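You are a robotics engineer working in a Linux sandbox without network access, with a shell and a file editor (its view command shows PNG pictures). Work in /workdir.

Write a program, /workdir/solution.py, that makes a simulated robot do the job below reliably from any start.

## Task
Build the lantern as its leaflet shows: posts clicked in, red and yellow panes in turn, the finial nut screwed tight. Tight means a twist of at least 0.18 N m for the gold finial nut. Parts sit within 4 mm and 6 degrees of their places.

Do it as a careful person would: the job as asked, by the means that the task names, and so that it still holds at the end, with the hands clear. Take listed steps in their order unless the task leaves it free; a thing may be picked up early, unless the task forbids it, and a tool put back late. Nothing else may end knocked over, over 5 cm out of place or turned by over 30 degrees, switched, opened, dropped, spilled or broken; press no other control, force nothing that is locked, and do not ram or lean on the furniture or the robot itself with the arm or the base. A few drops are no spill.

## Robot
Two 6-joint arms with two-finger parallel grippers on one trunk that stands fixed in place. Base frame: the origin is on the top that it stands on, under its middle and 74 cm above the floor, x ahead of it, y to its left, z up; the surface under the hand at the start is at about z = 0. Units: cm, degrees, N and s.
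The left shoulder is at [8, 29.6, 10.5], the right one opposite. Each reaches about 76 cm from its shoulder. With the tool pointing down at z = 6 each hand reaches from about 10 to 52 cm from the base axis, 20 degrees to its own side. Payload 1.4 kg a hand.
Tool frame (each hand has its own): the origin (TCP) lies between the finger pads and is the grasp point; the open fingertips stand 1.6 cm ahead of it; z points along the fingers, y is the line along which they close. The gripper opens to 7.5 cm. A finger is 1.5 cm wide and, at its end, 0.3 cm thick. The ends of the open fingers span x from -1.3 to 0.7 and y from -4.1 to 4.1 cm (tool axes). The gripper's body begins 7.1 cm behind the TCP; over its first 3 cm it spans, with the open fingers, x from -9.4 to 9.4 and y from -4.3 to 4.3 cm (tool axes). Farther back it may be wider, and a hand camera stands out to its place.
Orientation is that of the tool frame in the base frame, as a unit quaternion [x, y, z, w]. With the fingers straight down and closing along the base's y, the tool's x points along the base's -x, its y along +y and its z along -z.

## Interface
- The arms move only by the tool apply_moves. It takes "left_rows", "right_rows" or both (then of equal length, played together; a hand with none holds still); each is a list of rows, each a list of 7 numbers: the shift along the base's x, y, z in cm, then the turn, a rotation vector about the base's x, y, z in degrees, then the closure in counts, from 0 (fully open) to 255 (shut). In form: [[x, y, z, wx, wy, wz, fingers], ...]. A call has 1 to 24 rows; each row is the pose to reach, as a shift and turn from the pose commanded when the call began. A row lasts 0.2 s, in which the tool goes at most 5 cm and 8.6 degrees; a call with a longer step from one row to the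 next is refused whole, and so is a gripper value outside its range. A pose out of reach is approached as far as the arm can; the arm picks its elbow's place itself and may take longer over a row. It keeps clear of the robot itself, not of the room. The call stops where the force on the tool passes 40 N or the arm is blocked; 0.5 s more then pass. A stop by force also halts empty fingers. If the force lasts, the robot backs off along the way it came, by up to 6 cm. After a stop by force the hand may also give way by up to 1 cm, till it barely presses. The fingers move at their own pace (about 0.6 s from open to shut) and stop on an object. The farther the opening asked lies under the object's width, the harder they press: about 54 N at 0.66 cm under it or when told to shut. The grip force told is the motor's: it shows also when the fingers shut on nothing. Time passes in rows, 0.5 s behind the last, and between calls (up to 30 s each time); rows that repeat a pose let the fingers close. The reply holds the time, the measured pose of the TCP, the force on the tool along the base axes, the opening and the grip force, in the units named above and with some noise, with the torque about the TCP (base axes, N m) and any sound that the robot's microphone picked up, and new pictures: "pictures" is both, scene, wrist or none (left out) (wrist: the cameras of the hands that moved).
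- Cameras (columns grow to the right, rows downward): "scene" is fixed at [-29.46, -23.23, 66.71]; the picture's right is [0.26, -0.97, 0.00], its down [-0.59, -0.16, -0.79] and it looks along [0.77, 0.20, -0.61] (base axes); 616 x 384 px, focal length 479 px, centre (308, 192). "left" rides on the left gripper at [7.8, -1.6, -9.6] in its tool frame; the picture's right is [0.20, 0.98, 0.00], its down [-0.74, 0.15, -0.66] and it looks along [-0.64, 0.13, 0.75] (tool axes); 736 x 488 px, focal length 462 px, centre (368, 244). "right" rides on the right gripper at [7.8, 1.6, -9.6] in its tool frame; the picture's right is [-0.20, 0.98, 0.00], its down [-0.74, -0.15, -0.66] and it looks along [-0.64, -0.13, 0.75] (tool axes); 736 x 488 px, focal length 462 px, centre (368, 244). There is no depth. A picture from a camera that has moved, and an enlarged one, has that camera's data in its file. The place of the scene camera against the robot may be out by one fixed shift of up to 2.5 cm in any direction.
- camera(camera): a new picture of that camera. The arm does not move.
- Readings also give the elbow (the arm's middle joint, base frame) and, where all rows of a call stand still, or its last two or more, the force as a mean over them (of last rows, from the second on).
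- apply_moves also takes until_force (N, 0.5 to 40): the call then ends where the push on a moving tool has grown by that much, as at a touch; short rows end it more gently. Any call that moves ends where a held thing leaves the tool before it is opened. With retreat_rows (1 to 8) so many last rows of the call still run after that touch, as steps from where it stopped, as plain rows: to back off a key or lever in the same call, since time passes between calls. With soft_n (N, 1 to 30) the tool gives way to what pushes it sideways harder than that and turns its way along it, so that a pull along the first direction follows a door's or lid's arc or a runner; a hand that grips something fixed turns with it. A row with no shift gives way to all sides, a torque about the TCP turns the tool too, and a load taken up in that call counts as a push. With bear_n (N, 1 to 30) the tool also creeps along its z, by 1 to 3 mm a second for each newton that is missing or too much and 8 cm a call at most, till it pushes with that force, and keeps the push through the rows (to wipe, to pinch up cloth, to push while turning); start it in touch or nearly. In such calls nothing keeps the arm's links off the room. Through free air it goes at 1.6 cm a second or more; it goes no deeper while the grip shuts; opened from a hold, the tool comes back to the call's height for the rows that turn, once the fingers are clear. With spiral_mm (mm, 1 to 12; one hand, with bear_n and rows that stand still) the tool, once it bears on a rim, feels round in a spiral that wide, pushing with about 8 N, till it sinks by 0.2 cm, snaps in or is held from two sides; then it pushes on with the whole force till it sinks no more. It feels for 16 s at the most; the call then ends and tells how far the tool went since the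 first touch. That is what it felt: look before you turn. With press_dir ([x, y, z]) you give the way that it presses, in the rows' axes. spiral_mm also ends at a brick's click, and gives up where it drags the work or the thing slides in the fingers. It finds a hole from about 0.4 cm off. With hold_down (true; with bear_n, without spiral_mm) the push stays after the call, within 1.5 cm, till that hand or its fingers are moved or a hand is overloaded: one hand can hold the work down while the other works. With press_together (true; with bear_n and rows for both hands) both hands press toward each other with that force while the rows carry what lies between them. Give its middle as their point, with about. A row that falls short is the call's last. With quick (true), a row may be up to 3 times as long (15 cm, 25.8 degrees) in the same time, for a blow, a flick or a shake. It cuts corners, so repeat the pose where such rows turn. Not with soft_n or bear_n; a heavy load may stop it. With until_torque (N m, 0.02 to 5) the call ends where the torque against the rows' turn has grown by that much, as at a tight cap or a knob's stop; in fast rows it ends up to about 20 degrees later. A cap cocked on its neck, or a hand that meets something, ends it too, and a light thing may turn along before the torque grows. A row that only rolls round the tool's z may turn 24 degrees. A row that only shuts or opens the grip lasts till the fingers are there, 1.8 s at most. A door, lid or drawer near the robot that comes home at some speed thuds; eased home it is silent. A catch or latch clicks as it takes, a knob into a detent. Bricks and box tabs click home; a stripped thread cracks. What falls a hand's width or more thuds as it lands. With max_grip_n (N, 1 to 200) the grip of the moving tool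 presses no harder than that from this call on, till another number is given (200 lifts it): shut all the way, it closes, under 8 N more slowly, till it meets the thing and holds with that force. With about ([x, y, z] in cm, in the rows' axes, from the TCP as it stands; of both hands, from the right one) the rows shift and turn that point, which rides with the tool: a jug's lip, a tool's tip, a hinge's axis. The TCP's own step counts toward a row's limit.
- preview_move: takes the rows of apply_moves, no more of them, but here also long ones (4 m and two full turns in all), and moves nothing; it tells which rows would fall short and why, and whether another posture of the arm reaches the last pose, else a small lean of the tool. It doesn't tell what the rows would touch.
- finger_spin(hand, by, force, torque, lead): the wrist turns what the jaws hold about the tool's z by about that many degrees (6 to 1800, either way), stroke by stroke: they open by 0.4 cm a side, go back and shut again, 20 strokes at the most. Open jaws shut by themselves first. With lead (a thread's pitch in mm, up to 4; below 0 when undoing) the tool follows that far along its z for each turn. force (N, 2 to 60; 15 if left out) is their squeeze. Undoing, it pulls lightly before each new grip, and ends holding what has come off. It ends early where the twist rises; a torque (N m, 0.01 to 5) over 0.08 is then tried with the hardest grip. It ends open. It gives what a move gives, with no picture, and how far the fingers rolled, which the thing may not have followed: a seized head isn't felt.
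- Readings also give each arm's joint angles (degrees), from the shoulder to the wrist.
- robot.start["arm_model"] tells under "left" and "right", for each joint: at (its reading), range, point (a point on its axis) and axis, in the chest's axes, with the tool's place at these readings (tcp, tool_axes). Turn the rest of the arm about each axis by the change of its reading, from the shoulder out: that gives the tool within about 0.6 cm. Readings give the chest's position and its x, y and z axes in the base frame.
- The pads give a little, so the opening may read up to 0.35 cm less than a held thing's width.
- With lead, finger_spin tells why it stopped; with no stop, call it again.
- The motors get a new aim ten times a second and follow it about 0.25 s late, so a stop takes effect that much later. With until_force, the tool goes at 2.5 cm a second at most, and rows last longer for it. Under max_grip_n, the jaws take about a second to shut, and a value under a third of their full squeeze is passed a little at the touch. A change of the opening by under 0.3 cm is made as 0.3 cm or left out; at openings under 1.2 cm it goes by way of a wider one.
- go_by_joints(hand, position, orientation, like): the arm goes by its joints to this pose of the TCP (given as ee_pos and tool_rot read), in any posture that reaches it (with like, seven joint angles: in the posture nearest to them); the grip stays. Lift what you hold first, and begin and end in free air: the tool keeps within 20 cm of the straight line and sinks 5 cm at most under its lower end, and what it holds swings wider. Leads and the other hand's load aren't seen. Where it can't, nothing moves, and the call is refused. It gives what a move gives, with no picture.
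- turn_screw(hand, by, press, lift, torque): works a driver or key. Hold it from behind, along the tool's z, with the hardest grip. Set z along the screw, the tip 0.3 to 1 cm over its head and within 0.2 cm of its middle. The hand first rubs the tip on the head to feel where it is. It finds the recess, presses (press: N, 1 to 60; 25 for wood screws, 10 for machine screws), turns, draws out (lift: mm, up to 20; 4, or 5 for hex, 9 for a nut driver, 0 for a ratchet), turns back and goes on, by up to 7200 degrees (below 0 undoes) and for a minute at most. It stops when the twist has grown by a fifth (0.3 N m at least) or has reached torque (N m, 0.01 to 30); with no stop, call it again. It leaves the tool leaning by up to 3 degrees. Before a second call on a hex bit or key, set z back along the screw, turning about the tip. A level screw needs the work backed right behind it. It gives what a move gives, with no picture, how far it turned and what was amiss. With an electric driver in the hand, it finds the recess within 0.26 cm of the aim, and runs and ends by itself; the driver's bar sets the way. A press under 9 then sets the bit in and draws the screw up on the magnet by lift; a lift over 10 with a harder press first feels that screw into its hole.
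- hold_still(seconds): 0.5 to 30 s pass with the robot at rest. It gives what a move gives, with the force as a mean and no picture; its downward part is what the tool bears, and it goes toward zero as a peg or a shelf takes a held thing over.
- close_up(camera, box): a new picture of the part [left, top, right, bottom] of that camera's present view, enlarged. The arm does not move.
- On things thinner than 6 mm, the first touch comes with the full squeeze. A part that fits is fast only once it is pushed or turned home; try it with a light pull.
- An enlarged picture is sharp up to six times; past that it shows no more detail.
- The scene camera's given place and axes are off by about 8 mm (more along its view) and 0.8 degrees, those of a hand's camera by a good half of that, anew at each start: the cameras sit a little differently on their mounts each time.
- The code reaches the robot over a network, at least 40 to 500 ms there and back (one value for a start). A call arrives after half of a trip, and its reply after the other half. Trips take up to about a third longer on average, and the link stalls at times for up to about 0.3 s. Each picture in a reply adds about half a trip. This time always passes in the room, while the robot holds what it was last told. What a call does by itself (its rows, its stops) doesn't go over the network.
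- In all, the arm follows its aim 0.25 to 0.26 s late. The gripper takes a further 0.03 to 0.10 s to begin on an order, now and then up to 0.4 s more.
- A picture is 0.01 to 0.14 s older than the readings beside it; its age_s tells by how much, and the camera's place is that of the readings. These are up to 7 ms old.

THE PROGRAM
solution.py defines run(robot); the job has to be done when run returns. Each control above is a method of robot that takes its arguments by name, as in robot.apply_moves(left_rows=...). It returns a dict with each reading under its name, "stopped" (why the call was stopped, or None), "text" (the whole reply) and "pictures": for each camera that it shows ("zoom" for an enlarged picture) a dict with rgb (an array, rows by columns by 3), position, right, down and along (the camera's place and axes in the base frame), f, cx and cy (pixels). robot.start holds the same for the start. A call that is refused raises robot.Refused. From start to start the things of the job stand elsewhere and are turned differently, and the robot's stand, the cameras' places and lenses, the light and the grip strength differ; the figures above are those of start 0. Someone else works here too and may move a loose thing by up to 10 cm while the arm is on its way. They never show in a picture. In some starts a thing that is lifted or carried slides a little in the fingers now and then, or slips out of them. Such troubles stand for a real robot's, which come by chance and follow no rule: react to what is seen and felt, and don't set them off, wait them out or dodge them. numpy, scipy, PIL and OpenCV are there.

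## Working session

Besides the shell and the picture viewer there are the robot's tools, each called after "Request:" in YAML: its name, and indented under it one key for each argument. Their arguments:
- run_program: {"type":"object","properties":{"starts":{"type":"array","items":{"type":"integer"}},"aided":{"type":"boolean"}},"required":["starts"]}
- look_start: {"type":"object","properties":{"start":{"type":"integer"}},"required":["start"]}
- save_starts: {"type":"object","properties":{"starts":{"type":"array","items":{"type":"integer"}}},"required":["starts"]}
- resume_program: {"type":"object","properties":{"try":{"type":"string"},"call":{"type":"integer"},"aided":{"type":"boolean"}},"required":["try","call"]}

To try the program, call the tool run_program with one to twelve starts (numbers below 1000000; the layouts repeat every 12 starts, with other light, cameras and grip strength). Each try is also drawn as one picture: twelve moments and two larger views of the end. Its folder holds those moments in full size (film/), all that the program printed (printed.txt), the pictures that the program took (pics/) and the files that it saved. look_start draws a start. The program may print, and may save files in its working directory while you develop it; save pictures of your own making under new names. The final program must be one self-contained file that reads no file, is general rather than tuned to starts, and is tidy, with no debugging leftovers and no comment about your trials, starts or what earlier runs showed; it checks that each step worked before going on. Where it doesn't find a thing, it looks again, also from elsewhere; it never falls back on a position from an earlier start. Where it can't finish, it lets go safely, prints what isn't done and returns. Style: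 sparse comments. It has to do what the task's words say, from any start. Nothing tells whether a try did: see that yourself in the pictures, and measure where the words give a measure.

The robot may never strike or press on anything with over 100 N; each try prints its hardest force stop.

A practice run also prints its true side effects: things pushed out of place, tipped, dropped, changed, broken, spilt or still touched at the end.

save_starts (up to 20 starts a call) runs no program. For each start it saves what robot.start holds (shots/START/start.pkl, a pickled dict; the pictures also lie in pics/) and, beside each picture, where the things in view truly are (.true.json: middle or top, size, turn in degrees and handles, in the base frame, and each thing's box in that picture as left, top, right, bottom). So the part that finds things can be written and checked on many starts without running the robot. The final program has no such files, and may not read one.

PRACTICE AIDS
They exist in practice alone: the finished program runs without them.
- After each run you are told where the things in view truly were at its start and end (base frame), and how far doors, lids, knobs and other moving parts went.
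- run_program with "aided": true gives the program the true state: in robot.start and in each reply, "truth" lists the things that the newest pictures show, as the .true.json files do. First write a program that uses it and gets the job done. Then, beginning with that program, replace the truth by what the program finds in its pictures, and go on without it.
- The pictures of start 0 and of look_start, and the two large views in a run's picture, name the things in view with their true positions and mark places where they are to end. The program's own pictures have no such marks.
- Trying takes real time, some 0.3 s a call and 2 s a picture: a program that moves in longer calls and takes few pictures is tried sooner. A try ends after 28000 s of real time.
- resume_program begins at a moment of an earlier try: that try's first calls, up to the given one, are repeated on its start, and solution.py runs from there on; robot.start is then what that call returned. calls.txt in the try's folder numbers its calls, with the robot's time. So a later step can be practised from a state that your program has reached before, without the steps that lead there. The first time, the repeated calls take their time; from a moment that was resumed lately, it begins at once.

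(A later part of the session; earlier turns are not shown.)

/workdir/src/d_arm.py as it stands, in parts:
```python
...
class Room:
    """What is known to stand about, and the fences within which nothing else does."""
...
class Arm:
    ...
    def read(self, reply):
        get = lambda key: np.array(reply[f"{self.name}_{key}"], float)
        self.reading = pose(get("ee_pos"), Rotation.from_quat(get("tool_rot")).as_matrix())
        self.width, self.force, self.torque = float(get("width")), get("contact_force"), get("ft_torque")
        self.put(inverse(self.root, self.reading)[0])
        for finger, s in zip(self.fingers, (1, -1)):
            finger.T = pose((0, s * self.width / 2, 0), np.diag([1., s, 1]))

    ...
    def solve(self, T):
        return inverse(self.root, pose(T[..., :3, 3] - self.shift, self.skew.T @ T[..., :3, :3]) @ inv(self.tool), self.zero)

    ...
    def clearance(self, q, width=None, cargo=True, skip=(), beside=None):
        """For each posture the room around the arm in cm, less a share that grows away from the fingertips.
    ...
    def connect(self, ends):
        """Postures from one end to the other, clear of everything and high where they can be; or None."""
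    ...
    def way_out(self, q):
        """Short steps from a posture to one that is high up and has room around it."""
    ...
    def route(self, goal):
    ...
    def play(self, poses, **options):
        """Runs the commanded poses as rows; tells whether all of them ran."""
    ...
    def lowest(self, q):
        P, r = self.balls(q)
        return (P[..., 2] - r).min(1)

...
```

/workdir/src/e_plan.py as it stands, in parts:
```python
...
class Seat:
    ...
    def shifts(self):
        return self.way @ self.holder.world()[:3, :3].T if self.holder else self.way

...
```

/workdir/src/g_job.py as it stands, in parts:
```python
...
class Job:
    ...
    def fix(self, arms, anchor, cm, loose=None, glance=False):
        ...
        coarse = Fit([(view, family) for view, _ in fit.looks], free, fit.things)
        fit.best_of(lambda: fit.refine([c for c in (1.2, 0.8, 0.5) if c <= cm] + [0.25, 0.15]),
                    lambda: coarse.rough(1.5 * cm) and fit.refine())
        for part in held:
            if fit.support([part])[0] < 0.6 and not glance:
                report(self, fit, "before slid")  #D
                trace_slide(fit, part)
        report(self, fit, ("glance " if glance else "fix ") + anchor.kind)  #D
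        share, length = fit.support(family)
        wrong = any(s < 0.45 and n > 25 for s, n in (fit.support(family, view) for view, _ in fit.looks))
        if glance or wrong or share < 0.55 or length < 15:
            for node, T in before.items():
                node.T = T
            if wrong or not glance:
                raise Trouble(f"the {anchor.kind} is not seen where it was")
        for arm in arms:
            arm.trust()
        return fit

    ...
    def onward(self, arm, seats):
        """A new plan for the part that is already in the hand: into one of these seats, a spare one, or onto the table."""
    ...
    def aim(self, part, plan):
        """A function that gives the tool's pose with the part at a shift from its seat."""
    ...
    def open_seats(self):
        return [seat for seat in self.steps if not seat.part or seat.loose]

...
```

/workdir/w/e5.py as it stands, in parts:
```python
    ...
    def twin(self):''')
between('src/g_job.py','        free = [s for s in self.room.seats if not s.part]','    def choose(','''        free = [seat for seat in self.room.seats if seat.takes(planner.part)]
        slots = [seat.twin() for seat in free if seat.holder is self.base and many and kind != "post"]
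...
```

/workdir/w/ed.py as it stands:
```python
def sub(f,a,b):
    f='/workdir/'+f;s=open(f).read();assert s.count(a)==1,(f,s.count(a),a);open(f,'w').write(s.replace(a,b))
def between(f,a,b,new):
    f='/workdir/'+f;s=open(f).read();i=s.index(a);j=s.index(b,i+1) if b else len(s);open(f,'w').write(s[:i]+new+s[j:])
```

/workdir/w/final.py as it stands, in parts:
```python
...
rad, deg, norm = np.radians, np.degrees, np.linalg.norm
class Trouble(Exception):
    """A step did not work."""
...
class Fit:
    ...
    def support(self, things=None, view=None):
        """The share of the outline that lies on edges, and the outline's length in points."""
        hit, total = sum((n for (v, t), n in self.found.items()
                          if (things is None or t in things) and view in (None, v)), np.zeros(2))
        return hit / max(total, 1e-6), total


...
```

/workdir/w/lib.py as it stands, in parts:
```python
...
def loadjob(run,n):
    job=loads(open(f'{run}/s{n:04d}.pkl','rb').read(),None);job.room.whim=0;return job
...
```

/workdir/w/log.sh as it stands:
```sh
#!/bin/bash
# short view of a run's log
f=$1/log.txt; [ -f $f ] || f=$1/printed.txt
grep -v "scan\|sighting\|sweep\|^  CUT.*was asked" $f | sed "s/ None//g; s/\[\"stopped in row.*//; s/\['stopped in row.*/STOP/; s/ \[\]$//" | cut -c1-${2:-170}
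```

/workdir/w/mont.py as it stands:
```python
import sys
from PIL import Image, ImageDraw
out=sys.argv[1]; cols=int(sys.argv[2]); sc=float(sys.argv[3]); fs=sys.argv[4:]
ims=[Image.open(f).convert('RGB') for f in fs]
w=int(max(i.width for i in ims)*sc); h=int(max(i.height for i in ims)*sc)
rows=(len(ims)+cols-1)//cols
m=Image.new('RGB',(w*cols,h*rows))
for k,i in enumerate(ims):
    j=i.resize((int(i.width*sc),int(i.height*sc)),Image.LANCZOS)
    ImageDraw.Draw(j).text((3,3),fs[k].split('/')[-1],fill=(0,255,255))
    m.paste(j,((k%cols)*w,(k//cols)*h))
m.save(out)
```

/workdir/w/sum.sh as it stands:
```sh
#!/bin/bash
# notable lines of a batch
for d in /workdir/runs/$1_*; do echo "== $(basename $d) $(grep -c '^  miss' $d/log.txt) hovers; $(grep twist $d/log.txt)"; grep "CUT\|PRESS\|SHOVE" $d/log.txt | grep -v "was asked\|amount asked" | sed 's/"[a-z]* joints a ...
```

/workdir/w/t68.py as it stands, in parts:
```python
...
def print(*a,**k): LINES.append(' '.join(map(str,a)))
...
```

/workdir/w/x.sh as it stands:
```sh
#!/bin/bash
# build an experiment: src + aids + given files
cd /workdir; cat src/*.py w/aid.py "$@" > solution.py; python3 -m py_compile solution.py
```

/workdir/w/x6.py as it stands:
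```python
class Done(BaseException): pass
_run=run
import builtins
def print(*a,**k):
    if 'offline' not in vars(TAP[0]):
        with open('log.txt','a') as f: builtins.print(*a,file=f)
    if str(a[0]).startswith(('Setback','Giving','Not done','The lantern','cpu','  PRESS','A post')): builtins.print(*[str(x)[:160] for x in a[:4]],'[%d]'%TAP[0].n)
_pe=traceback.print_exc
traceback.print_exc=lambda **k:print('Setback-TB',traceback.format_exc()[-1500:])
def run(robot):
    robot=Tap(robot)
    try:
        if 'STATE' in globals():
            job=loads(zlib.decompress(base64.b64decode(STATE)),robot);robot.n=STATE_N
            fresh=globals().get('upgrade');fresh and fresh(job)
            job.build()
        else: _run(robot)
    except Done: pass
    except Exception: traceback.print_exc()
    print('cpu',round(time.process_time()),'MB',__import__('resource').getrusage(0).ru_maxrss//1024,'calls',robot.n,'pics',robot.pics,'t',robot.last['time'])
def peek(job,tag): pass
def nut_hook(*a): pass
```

Request:
run_program:
  starts: [324,327,328,329,330,331,332,333]

```text
start 324: the program ran to its end; ended at 1107 s after 732 calls; force stops 0; side effects: none; picture: runs/045_start324/film.png
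truly, at the start (base frame, cm): lantern base middle [36.1, -14.3, 7.2], turned 63.0 degrees; red lantern pane middle [54.3, -3.2, 5.1], turned 3.0 degrees; yellow lantern pane middle [62.9, -2.8, 5.1], turned 3.0 degrees; red lantern pane middle [62.5, 4.7, 5.1], turned 3.0 degrees; yellow lantern pane middle [53.9, 4.2, 5.1], turned 3.0 degrees; red lantern pane middle [53.6, 11.7, 5.1], turned 3.0 degrees; yellow lantern pane middle [62.2, 12.2, 5.1], turned 3.0 degrees; ring light middle [19.6, 14.4, 2.2], turned -33.0 degrees; lantern roof middle [35.4, 17.9, 1.9], turned 0.0 degrees; lantern post middle [10.4, -12.5, 5.3], turned 1.0 degrees; lantern post middle [17.4, -12.4, 5.3], turned 1.0 degrees; lantern post middle [10.3, -5.5, 5.3], turned 1.0 degrees; lantern post middle [17.3, -5.4, 5.3], turned 1.0 degrees; lantern post middle [10.2, 1.5, 5.3], turned 1.0 degrees; lantern post middle [17.2, 1.6, 5.3], turned 1.0 degrees; gold finial nut middle [33.0, 5.2, 1.3], turned -111.0 degrees
truly, at the end (base frame, cm): lantern base middle [35.7, -14.4, 7.2], turned 62.0 degrees; yellow lantern pane middle [30.7, -17.7, 5.7], turned -58.0 degrees; red lantern pane middle [30.2, -11.5, 5.7], turned -119.0 degrees; lantern roof middle [35.8, -14.5, 11.6], turned -58.0 degrees; lantern post middle [28.5, -14.7, 5.9], turned 2.0 degrees; lantern post middle [32.4, -20.8, 5.9], turned -28.0 degrees; lantern post middle [31.9, -8.3, 5.9], turned -8.0 degrees; gold finial nut middle [35.7, -14.4, 15.3], turned -161.0 degrees; lantern leaflet middle [36.0, 37.1, 13.3], turned 0.0 degrees; post holder middle [13.8, -5.5, 1.0], turned 1.0 degrees
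The lantern is built. [732]
cpu 87 MB 264 [732]

start 327: the program ran to its end; ended at 1407 s after 872 calls; force stops 0; side effects: none; picture: runs/045_start327/film.png
truly, at the start (base frame, cm): lantern base middle [27.0, -8.0, 7.2], turned -124.0 degrees; red lantern pane middle [34.3, -26.3, 5.1], turned -93.0 degrees; yellow lantern pane middle [33.9, -34.9, 5.1], turned -93.0 degrees; red lantern pane middle [41.4, -35.3, 5.1], turned -93.0 degrees; yellow lantern pane middle [41.8, -26.7, 5.1], turned -93.0 degrees; red lantern pane middle [49.2, -27.0, 5.1], turned -93.0 degrees; yellow lantern pane middle [48.8, -35.6, 5.1], turned -93.0 degrees; ring light middle [51.3, 6.1, 2.2], turned 27.0 degrees; lantern roof middle [53.0, -11.0, 1.9], turned -90.0 degrees; lantern post middle [23.5, 23.6, 5.3], turned -85.0 degrees; lantern post middle [24.1, 16.7, 5.3], turned -85.0 degrees; lantern post middle [30.5, 24.2, 5.3], turned -85.0 degrees; lantern post middle [31.1, 17.2, 5.3], turned -85.0 degrees; lantern post middle [37.5, 24.8, 5.3], turned -85.0 degrees; lantern post middle [38.0, 17.8, 5.3], turned -85.0 degrees; gold finial nut middle [49.2, 13.9, 1.3], turned 10.0 degrees
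truly, at the end (base frame, cm): lantern base middle [26.9, -7.4, 7.2], turned -126.0 degrees; yellow lantern pane middle [21.2, -9.9, 5.7], turned 114.0 degrees; lantern roof middle [27.0, -7.4, 11.6], turned -66.0 degrees; lantern post middle [22.7, -13.3, 5.9], turned -134.0 degrees; gold finial nut middle [26.9, -7.4, 15.3], turned -43.0 degrees; post holder middle [30.8, 20.7, 1.0], turned -85.0 degrees; divider holder middle [38.5, 37.7, 0.7], turned -90.0 degrees; long gold divider middle [38.5, 41.9, 1.8], turned 0.0 degrees; pane holder middle [41.6, -31.0, 1.0], turned -93.0 degrees; short gold divider middle [46.0, 34.9, 1.8], turned 0.0 degrees; short gold divider middle [46.0, 38.4, 1.8], turned 0.0 degrees
Setback: the roof is not seen where it was [559]
Setback: the roof does not sit right [610]
The lantern is built. [872]
cpu 115 MB 246 [872]

start 328: the program ran to its end; ended at 1228 s after 832 calls; force stops 0; side effects: none; picture: runs/045_start328/film.png
truly, at the start (base frame, cm): lantern base middle [23.4, -10.6, 7.2], turned 94.0 degrees; red lantern pane middle [29.9, -33.0, 5.1], turned -89.0 degrees; yellow lantern pane middle [30.0, -41.6, 5.1], turned -89.0 degrees; red lantern pane middle [37.5, -41.5, 5.1], turned -89.0 degrees; yellow lantern pane middle [37.4, -32.9, 5.1], turned -89.0 degrees; red lantern pane middle [44.9, -32.8, 5.1], turned -89.0 degrees; yellow lantern pane middle [45.0, -41.4, 5.1], turned -89.0 degrees; ring light middle [49.8, 14.5, 2.2], turned -154.0 degrees; lantern roof middle [47.8, -15.4, 1.9], turned -100.0 degrees; lantern post middle [26.4, 20.6, 5.3], turned -91.0 degrees; lantern post middle [33.4, 20.4, 5.3], turned -91.0 degrees; lantern post middle [33.3, 13.4, 5.3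], turned -91.0 degrees; lantern post middle [40.4, 20.3, 5.3], turned -91.0 degrees; lantern post middle [40.3, 13.3, 5.3], turned -91.0 degrees; gold finial nut middle [44.3, 2.8, 1.3], turned 176.0 degrees; short gold divider middle [46.0, 29.9, 1.8], turned 0.0 degrees
truly, at the end (base frame, cm): lantern base middle [23.0, -10.8, 7.2], turned 93.0 degrees; lantern roof middle [23.0, -10.7, 11.6], turned -87.0 degrees; gold finial nut middle [23.0, -10.8, 15.3], turned -43.0 degrees; fork carton middle [31.0, 29.4, 2.8], turned -90.0 degrees; short gold divider middle [31.0, 33.4, 1.8], turned 0.0 degrees; long gold divider middle [38.5, 36.9, 1.8], turned 0.0 degrees; pane holder middle [37.5, -37.2, 1.0], turned -89.0 degrees; divider holder middle [38.5, 32.7, 0.7], turned -90.0 degrees; post holder middle [33.4, 16.9, 1.0], turned -91.0 degrees; short gold divider middle [46.0, 29.9, 1.8], turned 0.0 degrees; short gold divider middle [46.0, 33.4, 1.8], turned 0.0 degrees; long red box middle [31.5, 58.4, 1.7], turned -90.0 degrees
Setback: the ring is not seen where it was [54]
Setback: the ring is not seen where it was [100]
The lantern is built. [832]
cpu 92 MB 259 [832]

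start 329: the program ran to its end; ended at 1123 s after 762 calls; force stops 0; side effects: none; picture: runs/045_start329/film.png
truly, at the start (base frame, cm): lantern base middle [27.8, -14.5, 7.2], turned -59.0 degrees; red lantern pane middle [29.5, -32.2, 5.1], turned -96.0 degrees; yellow lantern pane middle [28.6, -40.7, 5.1], turned -96.0 degrees; red lantern pane middle [36.1, -41.5, 5.1], turned -96.0 degrees; yellow lantern pane middle [37.0, -32.9, 5.1], turned -96.0 degrees; red lantern pane middle [44.4, -33.7, 5.1], turned -96.0 degrees; yellow lantern pane middle [43.6, -42.3, 5.1], turned -96.0 degrees; lantern roof middle [50.3, -14.6, 1.9], turned -95.0 degrees; lantern post middle [31.9, 20.8, 5.3], turned -94.0 degrees; lantern post middle [38.8, 20.3, 5.3], turned -94.0 degrees; lantern post middle [38.3, 13.4, 5.3], turned -94.0 degrees; lantern post middle [45.8, 19.8, 5.3], turned -94.0 degrees; lantern post middle [45.3, 12.9, 5.3], turned -94.0 degrees; short gold divider middle [46.0, 29.9, 1.8], turned 0.0 degrees; divider holder middle [38.5, 32.7, 0.7], turned -90.0 degrees; short gold divider middle [46.0, 33.4, 1.8], turned 0.0 degrees
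truly, at the end (base frame, cm): lantern base middle [27.4, -14.6, 7.2], turned -60.0 degrees; red lantern pane middle [32.6, -11.5, 5.7], turned 120.0 degrees; yellow lantern pane middle [27.4, -8.3, 5.7], turned 1.0 degrees; lantern roof middle [27.5, -14.6, 11.6], turned -119.0 degrees; lantern post middle [31.0, -8.3, 5.9], turned -125.0 degrees; lantern post middle [23.8, -8.4, 5.9], turned -130.0 degrees; gold finial nut middle [27.4, -14.6, 15.3], turned 62.0 degrees; fork carton middle [31.0, 29.4, 2.8], turned -90.0 degrees; short gold divider middle [31.0, 33.4, 1.8], turned 0.0 degrees; long gold divider middle [38.5, 36.9, 1.8], turned 0.0 degrees; pane holder middle [36.5, -37.2, 1.0], turned -96.0 degrees; divider holder middle [38.5, 32.7, 0.7], turned -90.0 degrees; short gold divider middle [46.0, 29.9, 1.8], turned 0.0 degrees; short gold divider middle [46.0, 33.4, 1.8], turned 0.0 degrees; post holder middle [38.6, 16.9, 1.0], turned -94.0 degrees; long red box middle [31.5, 58.4, 1.7], turned -90.0 degrees
The lantern is built. [762]
cpu 87 MB 260 [762]

start 330: the program ran to its end; ended at 1368 s after 709 calls; force stops 0; side effects: none; picture: runs/045_start330/film.png
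truly, at the start (base frame, cm): lantern base middle [23.6, -12.6, 7.2], turned 23.0 degrees; red lantern pane middle [25.8, -32.8, 5.1], turned -89.0 degrees; red lantern pane middle [33.5, -41.2, 5.1], turned -89.0 degrees; yellow lantern pane middle [33.3, -32.6, 5.1], turned -89.0 degrees; red lantern pane middle [40.8, -32.4, 5.1], turned -89.0 degrees; yellow lantern pane middle [41.0, -41.0, 5.1], turned -89.0 degrees; ring light middle [51.6, -31.9, 2.2], turned -72.0 degrees; lantern roof middle [46.9, -13.1, 1.9], turned -94.0 degrees; lantern post middle [17.0, 21.3, 5.3], turned -99.0 degrees; lantern post middle [15.9, 14.4, 5.3], turned -99.0 degrees; lantern post middle [23.9, 20.3, 5.3], turned -99.0 degrees; lantern post middle [22.9, 13.3, 5.3], turned -99.0 degrees; lantern post middle [30.9, 19.2, 5.3], turned -99.0 degrees; lantern post middle [29.8, 12.3, 5.3], turned -99.0 degrees; gold finial nut middle [54.1, 9.7, 1.3], turned -113.0 degrees; short gold divider middle [41.0, 29.9, 1.8], turned 0.0 degrees
truly, at the end (base frame, cm): lantern base middle [23.3, -12.7, 7.2], turned 23.0 degrees; red lantern pane middle [17.1, -11.9, 5.7], turned 83.0 degrees; lantern roof middle [23.4, -12.6, 11.6], turned -97.0 degrees; lantern post middle [17.6, -8.4, 5.9], turned -169.0 degrees; lantern post middle [16.7, -15.5, 5.9], turned -157.0 degrees; gold finial nut middle [23.3, -12.7, 15.3], turned -130.0 degrees; fork carton middle [26.0, 29.4, 2.8], turned -90.0 degrees; short gold divider middle [26.0, 33.4, 1.8], turned 0.0 degrees; long gold divider middle [33.5, 36.9, 1.8], turned 0.0 degrees; divider holder middle [33.5, 32.7, 0.7], turned -90.0 degrees; pane holder middle [33.4, -36.9, 1.0], turned -89.0 degrees; short gold divider middle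 [41.0, 29.9, 1.8], turned 0.0 degrees; short gold divider middle [41.0, 33.4, 1.8], turned 0.0 degrees; post holder middle [23.4, 16.8, 1.0], turned -99.0 degrees; long red box middle [26.5, 58.4, 1.7], turned -90.0 degrees; long red lid middle [44.0, 58.4, 3.2], turned -90.0 degrees
Setback: the nut is not seen where it was [534]
The lantern is built. [709]
cpu 74 MB 262 [709]

start 331: the program ran to its end; ended at 1265 s after 821 calls; force stops 0; side effects: none; picture: runs/045_start331/film.png
truly, at the start (base frame, cm): lantern base middle [32.0, -11.0, 7.2], turned -90.0 degrees; red lantern pane middle [36.1, -26.1, 5.1], turned -102.0 degrees; yellow lantern pane middle [34.3, -34.5, 5.1], turned -102.0 degrees; red lantern pane middle [41.7, -36.1, 5.1], turned -102.0 degrees; yellow lantern pane middle [43.5, -27.7, 5.1], turned -102.0 degrees; red lantern pane middle [50.8, -29.3, 5.1], turned -102.0 degrees; yellow lantern pane middle [49.0, -37.7, 5.1], turned -102.0 degrees; ring light middle [16.7, -4.5, 2.2], turned 152.0 degrees; lantern roof middle [50.7, -10.6, 1.9], turned -90.0 degrees; lantern post middle [29.2, 22.1, 5.3], turned -108.0 degrees; lantern post middle [27.0, 15.5, 5.3], turned -108.0 degrees; lantern post middle [35.8, 19.9, 5.3], turned -108.0 degrees; lantern post middle [33.6, 13.3, 5.3], turned -108.0 degrees; lantern post middle [42.5, 17.7, 5.3], turned -108.0 degrees; lantern post middle [40.2, 11.1, 5.3], turned -108.0 degrees; gold finial nut middle [54.6, 17.9, 1.3], turned -147.0 degrees
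truly, at the end (base frame, cm): lantern base middle [31.0, -12.0, 7.2], turned -91.0 degrees; yellow lantern pane middle [28.0, -6.6, 5.7], turned 30.0 degrees; red lantern pane middle [34.1, -6.9, 5.7], turned 149.0 degrees; yellow lantern pane middle [37.2, -12.2, 5.7], turned -91.0 degrees; lantern roof middle [31.0, -12.1, 11.6], turned -90.0 degrees; lantern post middle [24.8, -8.3, 5.9], turned -170.0 degrees; lantern post middle [37.3, -8.5, 5.9], turned -140.0 degrees; lantern post middle [31.1, -4.8, 5.9], turned -130.0 degrees; gold finial nut middle [31.0, -12.0, 15.3], turned -97.0 degrees; fork carton middle [31.0, 34.4, 2.8], turned -90.0 degrees; short gold divider middle [31.0, 38.4, 1.8], turned 0.0 degrees; divider holder middle [38.5, 37.7, 0.7], turned -90.0 degrees; post holder middle [34.7, 16.6, 1.0], turned -108.0 degrees; long gold divider middle [38.5, 41.9, 1.8], turned 0.0 degrees; pane holder middle [42.6, -31.9, 1.0], turned -102.0 degrees; short gold divider middle [46.0, 34.9, 1.8], turned 0.0 degrees
Setback: the nut is not seen where it was [622]
The lantern is built. [821]
cpu 82 MB 251 [821]

start 332: the program ran to its end; ended at 1487 s after 846 calls; force stops 0; side effects: none; picture: runs/045_start332/film.png
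truly, at the start (base frame, cm): lantern base middle [16.1, -10.5, 7.2], turned 90.0 degrees; red lantern pane middle [21.6, -29.4, 5.1], turned -82.0 degrees; yellow lantern pane middle [22.8, -37.9, 5.1], turned -82.0 degrees; red lantern pane middle [30.2, -36.9, 5.1], turned -82.0 degrees; yellow lantern pane middle [29.0, -28.4, 5.1], turned -82.0 degrees; red lantern pane middle [36.5, -27.3, 5.1], turned -82.0 degrees; yellow lantern pane middle [37.6, -35.9, 5.1], turned -82.0 degrees; ring light middle [9.9, 3.2, 2.2], turned -1.0 degrees; lantern roof middle [40.5, -5.7, 1.9], turned 174.0 degrees; lantern post middle [26.1, 22.0, 5.3], turned -78.0 degrees; lantern post middle [27.6, 15.1, 5.3], turned -78.0 degrees; lantern post middle [33.0, 23.4, 5.3], turned -78.0 degrees; lantern post middle [34.4, 16.6, 5.3], turned -78.0 degrees; lantern post middle [39.8, 24.9, 5.3], turned -78.0 degrees; lantern post middle [41.3, 18.1, 5.3], turned -78.0 degrees; gold finial nut middle [49.0, 12.4, 1.3], turned -16.0 degrees
truly, at the end (base frame, cm): lantern base middle [15.7, -10.9, 7.2], turned 90.0 degrees; red lantern pane middle [9.4, -10.9, 5.7], turned 90.0 degrees; yellow lantern pane middle [12.6, -5.5, 5.7], turned 30.0 degrees; lantern roof middle [15.6, -11.0, 11.6], turned -150.0 degrees; lantern post middle [9.5, -7.3, 5.9], turned -132.0 degrees; lantern post middle [15.7, -3.7, 5.9], turned -150.0 degrees; gold finial nut middle [15.7, -10.9, 15.3], turned 7.0 degrees; pane holder middle [29.6, -32.6, 1.0], turned -82.0 degrees; short gold divider middle [21.0, 38.4, 1.8], turned 0.0 degrees; divider holder middle [28.5, 37.7, 0.7], turned -90.0 degrees; long gold divider middle [28.5, 41.9, 1.8], turned 0.0 degrees; short gold divider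 middle [36.0, 38.4, 1.8], turned 0.0 degrees; post holder middle [33.7, 20.0, 1.0], turned -78.0 degrees
Setback: the ring is not seen where it was [53]
Setback: no clear way for the right arm [354]
Setback: no clear way for the right arm [376]
The lantern is built. [846]
cpu 195 MB 243 [846]

start 333: the program ran to its end; ended at 1194 s after 735 calls; force stops 0; side effects: none; picture: runs/045_start333/film.png
truly, at the start (base frame, cm): lantern base middle [20.9, -9.4, 7.2], turned -140.0 degrees; red lantern pane middle [23.7, -27.6, 5.1], turned -95.0 degrees; yellow lantern pane middle [23.0, -36.2, 5.1], turned -95.0 degrees; red lantern pane middle [30.5, -36.8, 5.1], turned -95.0 degrees; yellow lantern pane middle [31.2, -28.2, 5.1], turned -95.0 degrees; red lantern pane middle [38.6, -28.8, 5.1], turned -95.0 degrees; yellow lantern pane middle [37.9, -37.4, 5.1], turned -95.0 degrees; ring light middle [14.3, 9.7, 2.2], turned -109.0 degrees; lantern roof middle [46.7, -11.1, 1.9], turned -95.0 degrees; lantern post middle [28.2, 25.3, 5.3], turned -104.0 degrees; lantern post middle [26.5, 18.5, 5.3], turned -104.0 degrees; lantern post middle [35.0, 23.6, 5.3], turned -104.0 degrees; lantern post middle [33.3, 16.8, 5.3], turned -104.0 degrees; lantern post middle [41.8, 22.0, 5.3], turned -104.0 degrees; lantern post middle [40.1, 15.2, 5.3], turned -104.0 degrees; gold finial nut middle [51.4, 4.1, 1.3], turned -100.0 degrees
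truly, at the end (base frame, cm): lantern base middle [20.9, -8.7, 7.2], turned -142.0 degrees; yellow lantern pane middle [17.0, -3.6, 5.7], turned 38.0 degrees; red lantern pane middle [23.4, -2.8, 5.7], turned 158.0 degrees; lantern roof middle [20.9, -8.8, 11.6], turned -82.0 degrees; lantern post middle [14.2, -6.0, 5.9], turned 175.0 degrees; lantern post middle [26.6, -4.3, 5.9], turned -152.0 degrees; lantern post middle [19.9, -1.6, 5.9], turned -111.0 degrees; gold finial nut middle [20.9, -8.7, 15.3], turned -170.0 degrees; fork carton middle [26.0, 34.4, 2.8], turned -90.0 degrees; pane holder middle [30.8, -32.5, 1.0], turned -95.0 degrees; short gold divider middle [26.0, 38.4, 1.8], turned 0.0 degrees; post holder middle [34.2, 20.2, 1.0], turned -104.0 degrees; divider holder middle [33.5, 37.7, 0.7], turned -90.0 degrees; long gold divider middle [33.5, 41.9, 1.8], turned 0.0 degrees; short gold divider middle [41.0, 34.9, 1.8], turned 0.0 degrees; short gold divider middle [41.0, 38.4, 1.8], turned 0.0 degrees
Setback: the ring slipped out of the fingers [63]
The lantern is built. [735]
cpu 85 MB 240 [735]
```

```bash
cd /workdir; w/sum.sh 045 | cut -c1-220; w/log.sh runs/045_start327 170 | grep -A48 "Setback: the roof is not" | grep -v "print \[" | head -75
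```

```text
== 045_start324 20 hovers; The nut's twist is 0.34 N m.
== 045_start327 19 hovers; The nut's twist is 0.33 N m.
== 045_start328 22 hovers; The nut's twist is 0.33 N m.
== 045_start329 19 hovers; The nut's twist is 0.38 N m.
== 045_start330 15 hovers; The nut's twist is 0.31 N m.
== 045_start331 19 hovers; The nut's twist is 0.49 N m.
== 045_start332 16 hovers; The nut's twist is 0.34 N m.
SHOVE nut left [50.34 13.87  2.15] [ -8.28 -11.71   0.  ]
== 045_start333 15 hovers; The nut's twist is 0.30 N m.
  CUT right 61 q [57. 20. 79. 81. 45. 77.] tcp [12.3   8.69 21.42] F [-0.8  0.2 -1. ] ['heard: thud', 'stopped in row 7 (right hand): the held thing left the tool; the commanded pose is now the measured one']
  CUT right 549 q [ 51. -11. 106.  68.   1.  -1.] tcp [21.73 -8.98 16.53] F [-0.1  0.   1.2] ['the right tool went since the first touch: [0.05, 0.1, -1.1]', 'stopped in row 2 (right hand): it sank and bears again, or is
  CUT right 550 q [ 51. -12. 112.  62.   1.  -1.] tcp [21.75 -8.92 14.04] F [-0.5  0.   2.8] ['the right tool went since the first touch: [0.04, 0.06, -2.5]', 'stopped in row 2 (right hand): it sank and bears again, or i
Setback: the roof is not seen where it was
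  review base 0.78 [0.1 0.1] [0.7 0.9 1.  1.  1.  1.  1.  0.8 0.5 0.7 1.  0.6 0.7 0.7]
  review pane rack 0.89 [0.3 0.4] [0.9]
  review post rack 0.93 [0.3 0.2] [1.]
  review roof 0.04 [0.8 8.9] [0.]
  review nut 0.88 [0.1 0.6] [1.]
  seat roof [28.15 -7.82  9.88] 0.1137664252161665
FOUND roof [50.7 -2.5 -0. ] tilt 0 head -66
CHECKPOINT 582 t=833
ROOF  [28.1 -7.8  9.9] 11.7 right lean 25.0 25.0
  [585] glance roof: 0.93:69 all 0.93:69 palm(4.9,0.3) roof(0.5,0.0)
  [587] fix roof: 0.92:187 all 0.92:187 palm(4.5,0.3) roof(0.4,0.1)
  [590] fix roof: 0.86:210 all 0.86:210 palm(0.4,0.1) roof(0.2,0.1)
  [594] closed right lag [-1.9  1.2  2. ] F [5.6 3.5 4.4] tq [-0.06  0.11 -0.03] w 3.71
  watch 473 11.3 [[10. 16. 29.]] [-42. -23. 105.  62. -38. -16.]
  [599] fix base: 0.00:0/0.84:201 all 0.84:201 | 0.66:102/0.91:148 all 0.83:512 palm(2.0,0.3) palm(1.7,0.4) roof(0.5,0.2) base(0.3,0.1)
  [603] fix base: 0.00:0/0.82:201 all 0.82:201 | 0.66:102/0.84:164 all 0.78:480 palm(0.6,0.2) palm(0.1,0.0) roof(0.0,0.0) base(0.3,0.1)
  miss [0.05 0.33]
  [604] lower 2.8 at [0.01 0.03 2.78] right lag [-0.9 -1.6  0.3] F [1.7 3.2 0.7] tq [-0.03  0.04 -0.05] w 3.71
  [605] lower -0.1 at [-0.14  0.04  2.41] right lag [0. 0. 0.] F [-2.6 -2.6 -2.9] tq [ 0.04 -0.02 -0.01] w 3.71 
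  [606] seek at [-0.14 -0.03 -0.05] right lag [0. 0. 0.] F [0.9 0.  9.1] tq [0.16 0.21 0.03] w 3.7 ['the right tool went since the first touch: [-0.06, -0.05, -0.02]']
  [610] fix base: 0.00:0 all 0.84:200 | 0.69:89 all 0.80:355 palm(0.5,0.3) palm(0.5,0.1) base(0.0,0.0)
  confirm roof [  0.86 392.8 ] 0.15 8.7
Setback: the roof does not sit right
  review base 0.89 [0.2 0.3] [0.8 0.9]
  review pane rack 0.95 [0.3 0. ] [1.]
  review post rack 0.94 [0.4 0.5] [1.]
  review nut 0.83 [0. 0.] [1.]
CHECKPOINT 633 t=933
ROOF  [28.2 -7.6  9.9] 12.7 left lean 25.0 25.0
  [636] fix base: 0.00:0 all 0.85:194 palm(1.0,0.1) base(0.1,0.1)
  [639] fix base: 0.00:0 all 0.82:225 palm(0.4,0.0) base(0.2,0.0)
  [642] closed left lag [-0.8  0.7  0.9] F [-2.6  1.7 -0.1] tq [0.   0.02 0.02] w 3.71
  watch 149 10.6 [[ 20. -35.  23.]] [  1. -28. 109.  82.  32. -71.]
  [647] fix base: 0.00:0/0.83:216 all 0.83:216 | 0.80:19/0.70:165 all 0.80:496 palm(2.9,0.4) palm(2.1,0.5) roof(0.3,0.2) base(0.4,0.1)
  [653] fix base: 0.00:0/0.83:217 all 0.83:217 | 0.83:16/0.60:178 all 0.73:448 palm(1.4,0.1) palm(0.2,0.1) roof(0.1,0.0) base(0.5,0.0)
  miss [0.2  0.24]
  [658] lower 2.8 at [-0.11 -0.12  2.89] left lag [-1.6 -0.6 -0. ] F [ 0.8  0.3 -1.8] tq [ 0.04  0.11 -0.04] w 3.71
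  [659] lower -0.1 at [ 0.03 -0.12  0.07] left lag [-1.2 -1.9  1.1] F [ 1.6 -5.6  4.8] tq [ 0.23 -0.13  0.04] w 3.71
  [663] fix base: 0.00:0 all 0.86:187 | 0.92:12 all 0.81:267 palm(0.8,0.2) palm(0.5,0.1) base(0.2,0.0)
  confirm roof [  0.84 379.32] 0.13 0.8
CHECKPOINT 663 t=968
NUT DETOUR [44.  6.  0.] 3.7 left lean 21.0 21.0
  [668] fix nut: 0.83:88 all 0.83:88 palm(1.8,0.4) nut(1.1,0.1)
  [671] fix nut: 0.78:91 all 0.78:91 palm(0.9,0.1) nut(0.9,0.1)
  [673] closed left lag [-1.9 -1.3  2.6] F [ 3.4 -1.7  3.6] tq [0.05 0.04 0.02] w 2.7
  [677] lower -0.1 at [-0.04 -0.06 -0.05] left lag [-0.6  1.3  5.8] F [-1.8  1.9  5.9] tq [ 0.07  0.05 -0.04] w 2.7
CHECKPOINT 679 t=1023
NUT DETOUR [44.  6.  0.] 6.4 right lean 39.0 34.0
```

```bash
cd /workdir && w/log.sh runs/045_start328 170 | sed -n '1,45p'; w/log.sh runs/045_start332 170 | grep -B12 -A10 "Setback: no clear" | grep -v review | head -60
```

```text
mount left [  0.91 210.76]
mount right [  0.73 210.34]
calib 0.71 [ 0.01 -0.07]
CHECKPOINT 45 t=89
RING DETOUR [32.  4.  0.] 6.7 left lean 30.0 30.0
  [49] fix ring: 0.96:71 all 0.96:71 palm(4.1,0.9) ring(0.3,0.0)
  [52] fix ring: 0.50:84 all 0.50:84 palm(1.1,0.0) ring(0.4,0.0)
Setback: the ring is not seen where it was
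  review base 0.96 [0.2 0.1] [1.]
  review pane rack 0.97 [0.  0.1] [1. 1. 1. 1. 1. 1. 1.]
  review post rack 0.9 [0.2 0.2] [1.  0.9 0.8 0.9 0.9 0.9 0.8]
  review roof 0.91 [0.1 0. ] [0.9]
  review ring 0.83 [0.1 6.4] [0.9]
  review nut 0.87 [0.1 0.4] [0.9]
CHECKPOINT 76 t=153
RING DETOUR [32.  4.  0.] 6.7 left lean 30.0 30.0
  [80] fix ring: 0.97:90 all 0.97:90 palm(3.2,0.9) ring(0.1,0.0)
  [83] fix ring: 0.55:84 all 0.55:84 palm(0.8,0.1) ring(0.4,0.0)
  [87] closed left lag [ 0.5 -1.1 -0.2] F [-1.2  1.6 -0.6] tq [-0.01 -0.02  0.02] w 4.01
  [91] lower -0.1 at [-0.03 -0.   -0.13] left lag [-0.7  1.4  3.4] F [-3.9  4.4  1.4] tq [0.03 0.03 0.06] w 3.98
CHECKPOINT 93 t=183
RING  [ 23.5 -10.9   2.6] 9.9 right lean 25.0 25.0
  [98] glance ring: 1.00:139 all 1.00:139 palm(2.6,0.1) ring(0.2,0.0)
  [100] fix ring: 0.06:133 all 0.06:133 palm(3.2,0.0) ring(0.3,0.0)
Setback: the ring is not seen where it was
  review base 0.97 [0.1 0. ] [1.]
  review pane rack 0.96 [0.1 0.2] [1.  1.  1.  1.  0.9 1.  1. ]
  review post rack 0.82 [0.1 0.3] [0.8 0.9 0.9 0.8 0.9 0.9 0.8]
  review roof 0.94 [0.1 0.1] [0.9]
  review ring 0.07 [0.6 0.1] [0.1]
  review nut 0.87 [0.2 0.7] [1.]
  seat ring [ 23.45 -10.94   2.57] 0.0600210358462061
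FOUND ring [33.7 -0.8 -0. ] tilt 0 head -88
CHECKPOINT 122 t=244
RING  [ 23.5 -10.9   2.6] 9.2 right lean 35.0 35.0
  [125] glance ring: 0.94:160 all 0.94:160 palm(1.3,0.4) ring(0.1,0.0)
  [127] fix ring: 1.00:161 all 1.00:161 palm(1.2,0.7) ring(0.1,0.0)
  [130] fix ring: 1.00:171 all 1.00:171 palm(0.8,0.0) ring(0.3,0.0)
  [134] closed right lag [ 0.4  0.3 -0. ] F [-0.6 -0.2  0.3] tq [ 0.04  0.03 -0.01] w 3.77
  watch 554 14.4 [[43.  5. 23.]] [-36.  16.  74.  65. -50. 106.]
  [139] fix base: 0.89:391/1.00:97 all 0.91:488 | 0.99:134/0.65:29 all 0.93:163 palm(0.6,0.4) palm(3.9,0.1) ring(0.9,0.3) base(0.1,0.0)
  [144] fix base: 0.89:394/1.00:104 all 0.91:498 | 0.98:131/0.72:38 all 0.93:169 palm(0.9,0.2) palm(1.0,0.2) ring(0.1,0.2) base(0.1,0.1)
  miss [0.15 0.24]
  [147] lower 10.9 at [-0.19  0.5  11.82] right lag [-1.7  4.1  8.6] F [1.2 0.3 7.7] tq [-0.13  0.09  0.  ] w 3.77
  [152] fix base: 0.92:381/1.00:106 all 0.94:488 | 0.96:133/0.71:39 all 0.90:172 palm(0.6,0.1) palm(0.4,0.1) ring(1.2,2.4) base(0.1,0.0)
  [329] fix base: 0.97:170/0.99:80 all 0.94:501 | 0.94:205/0.78:45 all 0.90:492 palm(2.1,0.3) palm(1.6,0.4) red(1.2,0.5) base(0.2,0.0)
  [335] fix base: 0.93:215/0.88:39 all 0.91:542 | 0.89:194/0.97:30 all 0.89:467 palm(0.9,0.3) palm(0.5,0.1) red(0.2,0.7) base(0.2,0.3)
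  miss [0.19 0.28]
  [338] lower 0.7 at [0.02 0.03 0.73] right lag [-1.9 -1.3  2.3] F [0.4 2.3 1.1] tq [-0.03  0.05 -0.04] w 0.34
  [339] lower -0.1 at [-0.01  0.02  0.08] right lag [-1.9 -1.1  3.6] F [0.3 2.1 8.1] tq [-0.08  0.13 -0.05] w 0.34
  [343] fix base: 0.95:188 all 0.93:502 | 0.92:194 all 0.91:475 palm(0.4,0.1) palm(0.3,0.1) base(0.1,0.1)
  confirm red [ 0.96 81.36] 0.11 0.4
CHECKPOINT 343 t=535
RED  [ 10.8 -10.6   1.1] 8.7 right lean 10.0 10.0
  [347] fix pane rack: 1.00:83 all 0.99:330 palm(4.1,1.4) pane rack(0.4,0.0)
  [350] fix pane rack: 1.00:66 all 1.00:334 palm(1.1,0.1) pane rack(0.6,0.1)
  [353] closed right lag [ 1.2 -0.2  0.2] F [-1.   1.4 -0.5] tq [ 0.   -0.03 -0.05] w 0.34
Setback: no clear way for the right arm
CHECKPOINT 376 t=610
Setback: no clear way for the right arm
CHECKPOINT 397 t=659
  [399] glance base: 0.99:122/0.96:71 all 0.98:304 palm(4.7,1.1) red(1.1,0.3) base(0.2,0.0)
  watch 541 12.7 [[40. -6. 29.]] [-57.  33.  42.  78. -18. 100.]
  [403] fix base: 0.86:262/0.96:70 all 0.88:661 | 0.95:166/1.00:47 all 0.93:438 palm(4.4,1.1) palm(4.3,0.1) red(0.9,0.1) base(0.8,0.2)
  [409] fix base: 0.95:242/0.87:23 all 0.92:596 | 0.89:149/1.00:43 all 0.90:420 palm(0.7,0.1) palm(0.3,0.1) red(0.3,0.3) base(0.2,0.1)
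```

```bash
cd /workdir && cat > /tmp/a.py <<'P'
exec(open('w/lib.py').read())
job=loadjob('runs/045_start332',376)
arm=job.plan.arm;part=arm.held
plan=job.onward(arm,[job.open_seats()[0]])
goal=job.aim(part,plan)
T=goal(plan.seat.shifts()[0]);q=arm.solve(T)[0]
print(deg(arm.q),deg(q),arm.clearance(np.array([arm.q,q])))
back=arm.way_out(q);print(len(back),arm.clearance(back),arm.lowest(back))
out=arm.way_out(arm.q);print(len(out),arm.clearance(out),arm.lowest(out))
import time
for k in range(8):
    t=time.time()
    a=arm.connect(np.array([arm.q,q])) is not None
    back=arm.way_out(q);out=arm.way_out(arm.q)
    b=arm.connect(np.array([out[-1],back[-1]])) is not None
    print(a,b,len(back),arm.clearance(back[-1:]),arm.lowest(back[-1:]),deg(back[-1]).round(),round(time.time()-t,1))
P
python3 /tmp/a.py
```

```text
[  1.48 -24.62  79.9   80.93  -0.32  -1.61] [ 85.91 -18.81 120.66  68.91  -0.12  -6.98] [2.71 0.67]
19 [0.67 1.17 1.93 2.54 2.23 2.7  2.95 2.97 3.   2.82 2.99 2.99 3.07 3.   3.08 3.11 2.62 3.15 3.03] [ 3.57  4.78  4.73  5.82  6.43  7.5   8.13  8.75  9.04  9.95  9.1   9.92 10.79 11.38 11.98 12.58 14.11 14.65 16.1 ]
1 [2.71] [18.51]
True False 25 [1.89] [18.41] [ 79. -20.  96.  86.  38. -22.] 2.2
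True True 17 [2.81] [16.06] [ 76. -19.  95.  80.  10.   9.] 0.6
False False 25 [1.89] [18.77] [ 89. -22. 104.  86.  49.  -3.] 2.6
False True 16 [3.01] [17.] [ 86. -19.  92.  83.  -3. -37.] 1.5
True True 21 [3.11] [18.9] [ 78. -18.  88.  80.  11. -45.] 0.7
False False 25 [2.47] [18.78] [ 87. -22. 107.  86.  57.   5.] 2.5
False True 25 [2.16] [19.06] [ 83. -18.  85.  84.   7. -30.] 1.8
False True 21 [2.81] [19.1] [ 81. -18.  85.  84.   6. -39.] 1.5
```

```bash
cd /workdir && python3 - <<'P'
import sys; sys.path.insert(0,'w')
from ed import *
between('src/d_arm.py','    def route(self, goal):','    def play(','''    def route(self, goal):
        path = self.connect(np.array([self.q, goal]))
        if path is not None:
            return path
        for _ in range(3):
            out, back = self.way_out(self.q), self.way_out(goal)
            path = self.connect(np.array([out[-1], back[-1]]))
            if path is not None:
                return np.r_[out[:-1], path, back[-2::-1]]
        raise Trouble(f"no clear way for the {self.name} arm")

''')
P
python3 w/mont.py /tmp/m.png 2 1 runs/045_start328/f0052_*.jpg runs/045_start328/f0083_*.jpg; w/log.sh runs/045_start332 200 | grep -B25 -A22 "SHOVE" | grep -v "review\|print \["
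```

```text
  [554] fix pane rack: 1.00:73 all 0.98:151 palm(0.5,0.1) pane rack(0.2,0.1)
  [556] closed right lag [-0.8 -0.4  0.2] F [-0.8  0.2  0.5] tq [ 0.    0.02 -0.02] w 0.31
  watch 429 14.3 [[12. 24. 23.]] [-23. -15. 118.  82. -49.  19.]
  [563] fix base: 0.90:73/0.97:75 all 0.88:510 | 0.92:160/0.99:76 all 0.88:404 palm(5.3,0.6) palm(3.8,0.4) yellow(0.4,0.3) base(0.4,0.0)
  [570] fix base: 0.93:72/0.96:47 all 0.92:496 | 0.89:154/0.97:56 all 0.85:397 palm(0.6,0.3) palm(1.0,0.4) yellow(1.3,0.4) base(0.4,0.2)
  miss [0.07 0.86]
  [572] lower 0.7 at [ 0.03 -0.03  0.77] right lag [-0.5 -1.5  2.3] F [-1.   0.6  1.7] tq [-0.06  0.   -0.04] w 0.31
  [573] lower -0.1 at [ 0.04 -0.04 -0.01] right lag [-0.1 -1.9  2.7] F [-2.1  2.   6.3] tq [-0.07  0.   -0.05] w 0.31
  [577] fix base: 0.78:72 all 0.85:485 | 0.78:175 all 0.77:442 palm(0.9,0.1) palm(0.6,0.2) base(0.1,0.1)
  confirm yellow [ 0.82 70.98] 0.19 0.5
CHECKPOINT 577 t=922
ROOF  [ 17.1 -10.8   9.9] 12.0 right lean 20.0 20.0
  [581] glance roof: 0.97:141 all 0.97:141 palm(5.0,0.6) roof(0.4,0.0)
  [583] fix roof: 0.97:188 all 0.97:188 palm(5.0,0.6) roof(0.4,0.0)
  [586] fix roof: 0.97:212 all 0.97:212 palm(0.4,0.1) roof(0.2,0.1)
  [590] closed right lag [1.6 1.  1.5] F [3.  2.8 3.6] tq [-0.14  0.1  -0.03] w 3.47
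  watch 507 11.8 [[ 6. 16. 29.]] [-35. -27. 130.  68. -49. -43.]
  [595] fix base: 0.00:0/0.88:206 all 0.88:206 | 0.59:113/0.90:173 all 0.81:583 palm(1.7,0.7) palm(3.2,0.2) roof(1.4,7.5) base(0.1,0.2)
  [599] fix base: 0.00:0/0.90:209 all 0.90:209 | 0.60:104/0.84:171 all 0.79:521 palm(0.5,0.1) palm(0.2,0.1) roof(0.1,0.1) base(0.3,0.0)
  miss [0.15 0.47]
  [602] lower 2.8 at [0.07 0.18 2.89] right lag [-1.3 -0.7  1.8] F [1.1 2.4 1.7] tq [-0.01  0.03 -0.01] w 3.47
  [603] lower -0.1 at [-0.08  0.    0.09] right lag [-2.1 -0.9  3.2] F [-0.9 -0.7  3.8] tq [-0.25 -0.02 -0.04] w 3.47
  [607] fix base: 0.00:0 all 0.96:180 | 0.65:75 all 0.78:354 palm(0.4,0.1) palm(0.7,0.1) base(0.1,0.0)
  confirm roof [  0.89 371.8 ] 0.19 0.6
CHECKPOINT 607 t=959
SHOVE nut left [50.34 13.87  2.15] [ -8.28 -11.71   0.  ]
  [614] touch [0.09 0.06 0.49] left lag [-2.8  2.1  2.4] F [-1.6  0.2  0.5] tq [0.08 0.03 0.03] w 0.0
  [615] touch [ 0.09 -0.04  0.4 ] left lag [-1.9  1.7  3. ] F [-1.2  0.6  1.7] tq [0.04 0.01 0.  ] w 0.0
  [616] touch [0.06 0.04 0.22] left lag [-1.3  2.1  2.7] F [ 0.4 -0.9  2.1] tq [0.05 0.02 0.02] w 0.0
  [617] touch [0.01 0.   0.1 ] left lag [-1.2  2.2  3.1] F [-0.1  0.1  1. ] tq [0.06 0.02 0.02] w 0.0
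  [618] touch [-0.06 -0.09 -0.07] left lag [-1.8  1.3  2.7] F [0.  0.3 1.7] tq [0.07 0.03 0.  ] w 0.0
  [621] shoved [ -8.7 -12.2  -0.3] left lag [-1.3  0.2  0.8] F [-0.7  1.4  0.1] tq [-0.03 -0.02 -0.05] w 0.0
  seat nut [ 17.1  -10.78  13.94]
  heap nut [48.47  7.56 -0.25] [0.84 0.81 0.8 ]
FOUND nut [48.   6.4  0.8] tilt 97 head 68
CHECKPOINT 653 t=1078
NUT DETOUR [38. -4.  0.] 1.3 left lean 9.0 6.0
  [656] glance nut: 0.95:115 all 0.95:115 palm(3.0,0.7) nut(0.2,1.9)
  [658] fix nut: 0.98:128 all 0.98:128 palm(3.3,0.5) nut(0.2,1.2)
  [661] fix nut: 0.98:138 all 0.98:138 palm(0.6,0.1) nut(0.5,0.4)
  [665] closed left lag [0.3 0.6 3.1] F [ 0.   0.1 -0.2] tq [ 0.03  0.   -0.03] w 2.54
  [670] lower -0.1 at [ 0.01 -0.06 -0.18] left lag [-0.2 -0.   4.7] F [-0.3  0.5  2. ] tq [0.01 0.   0.  ] w 2.54
CHECKPOINT 672 t=1137
NUT DETOUR [38. -4.  0.] 6.6 right lean 39.0 34.0
  [678] fix nut: 0.70:79 all 0.70:79 palm(4.4,0.2) nut(4.4,14.5)
```

View /tmp/m.png

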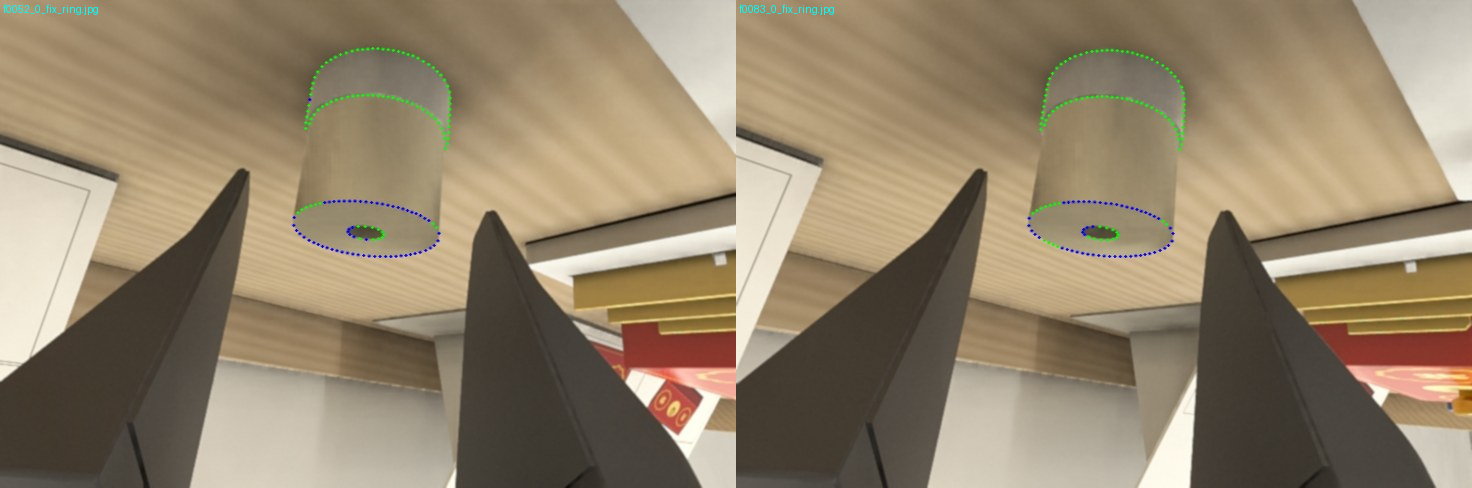

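```bash
cd /workdir && python3 - <<'P'
import sys; sys.path.insert(0,'w')
from ed import *
sub('src/g_job.py','''        share, length = fit.support(family)
        wrong = any(s < 0.45 and n > 25 for s, n in (fit.support(family, view) for view, _ in fit.looks))
        if glance or wrong or share < 0.55 or length < 15:''','''        (share, length), least = fit.support(family), 0.55 if cm > 0.5 else 0.45
        wrong = any(s < least - 0.1 and n > 25 for s, n in (fit.support(family, view) for view, _ in fit.looks))
        if glance or wrong or share < least or length < 15:''')
P
w/x.sh w/x6.py
```

```text
(no output)
```

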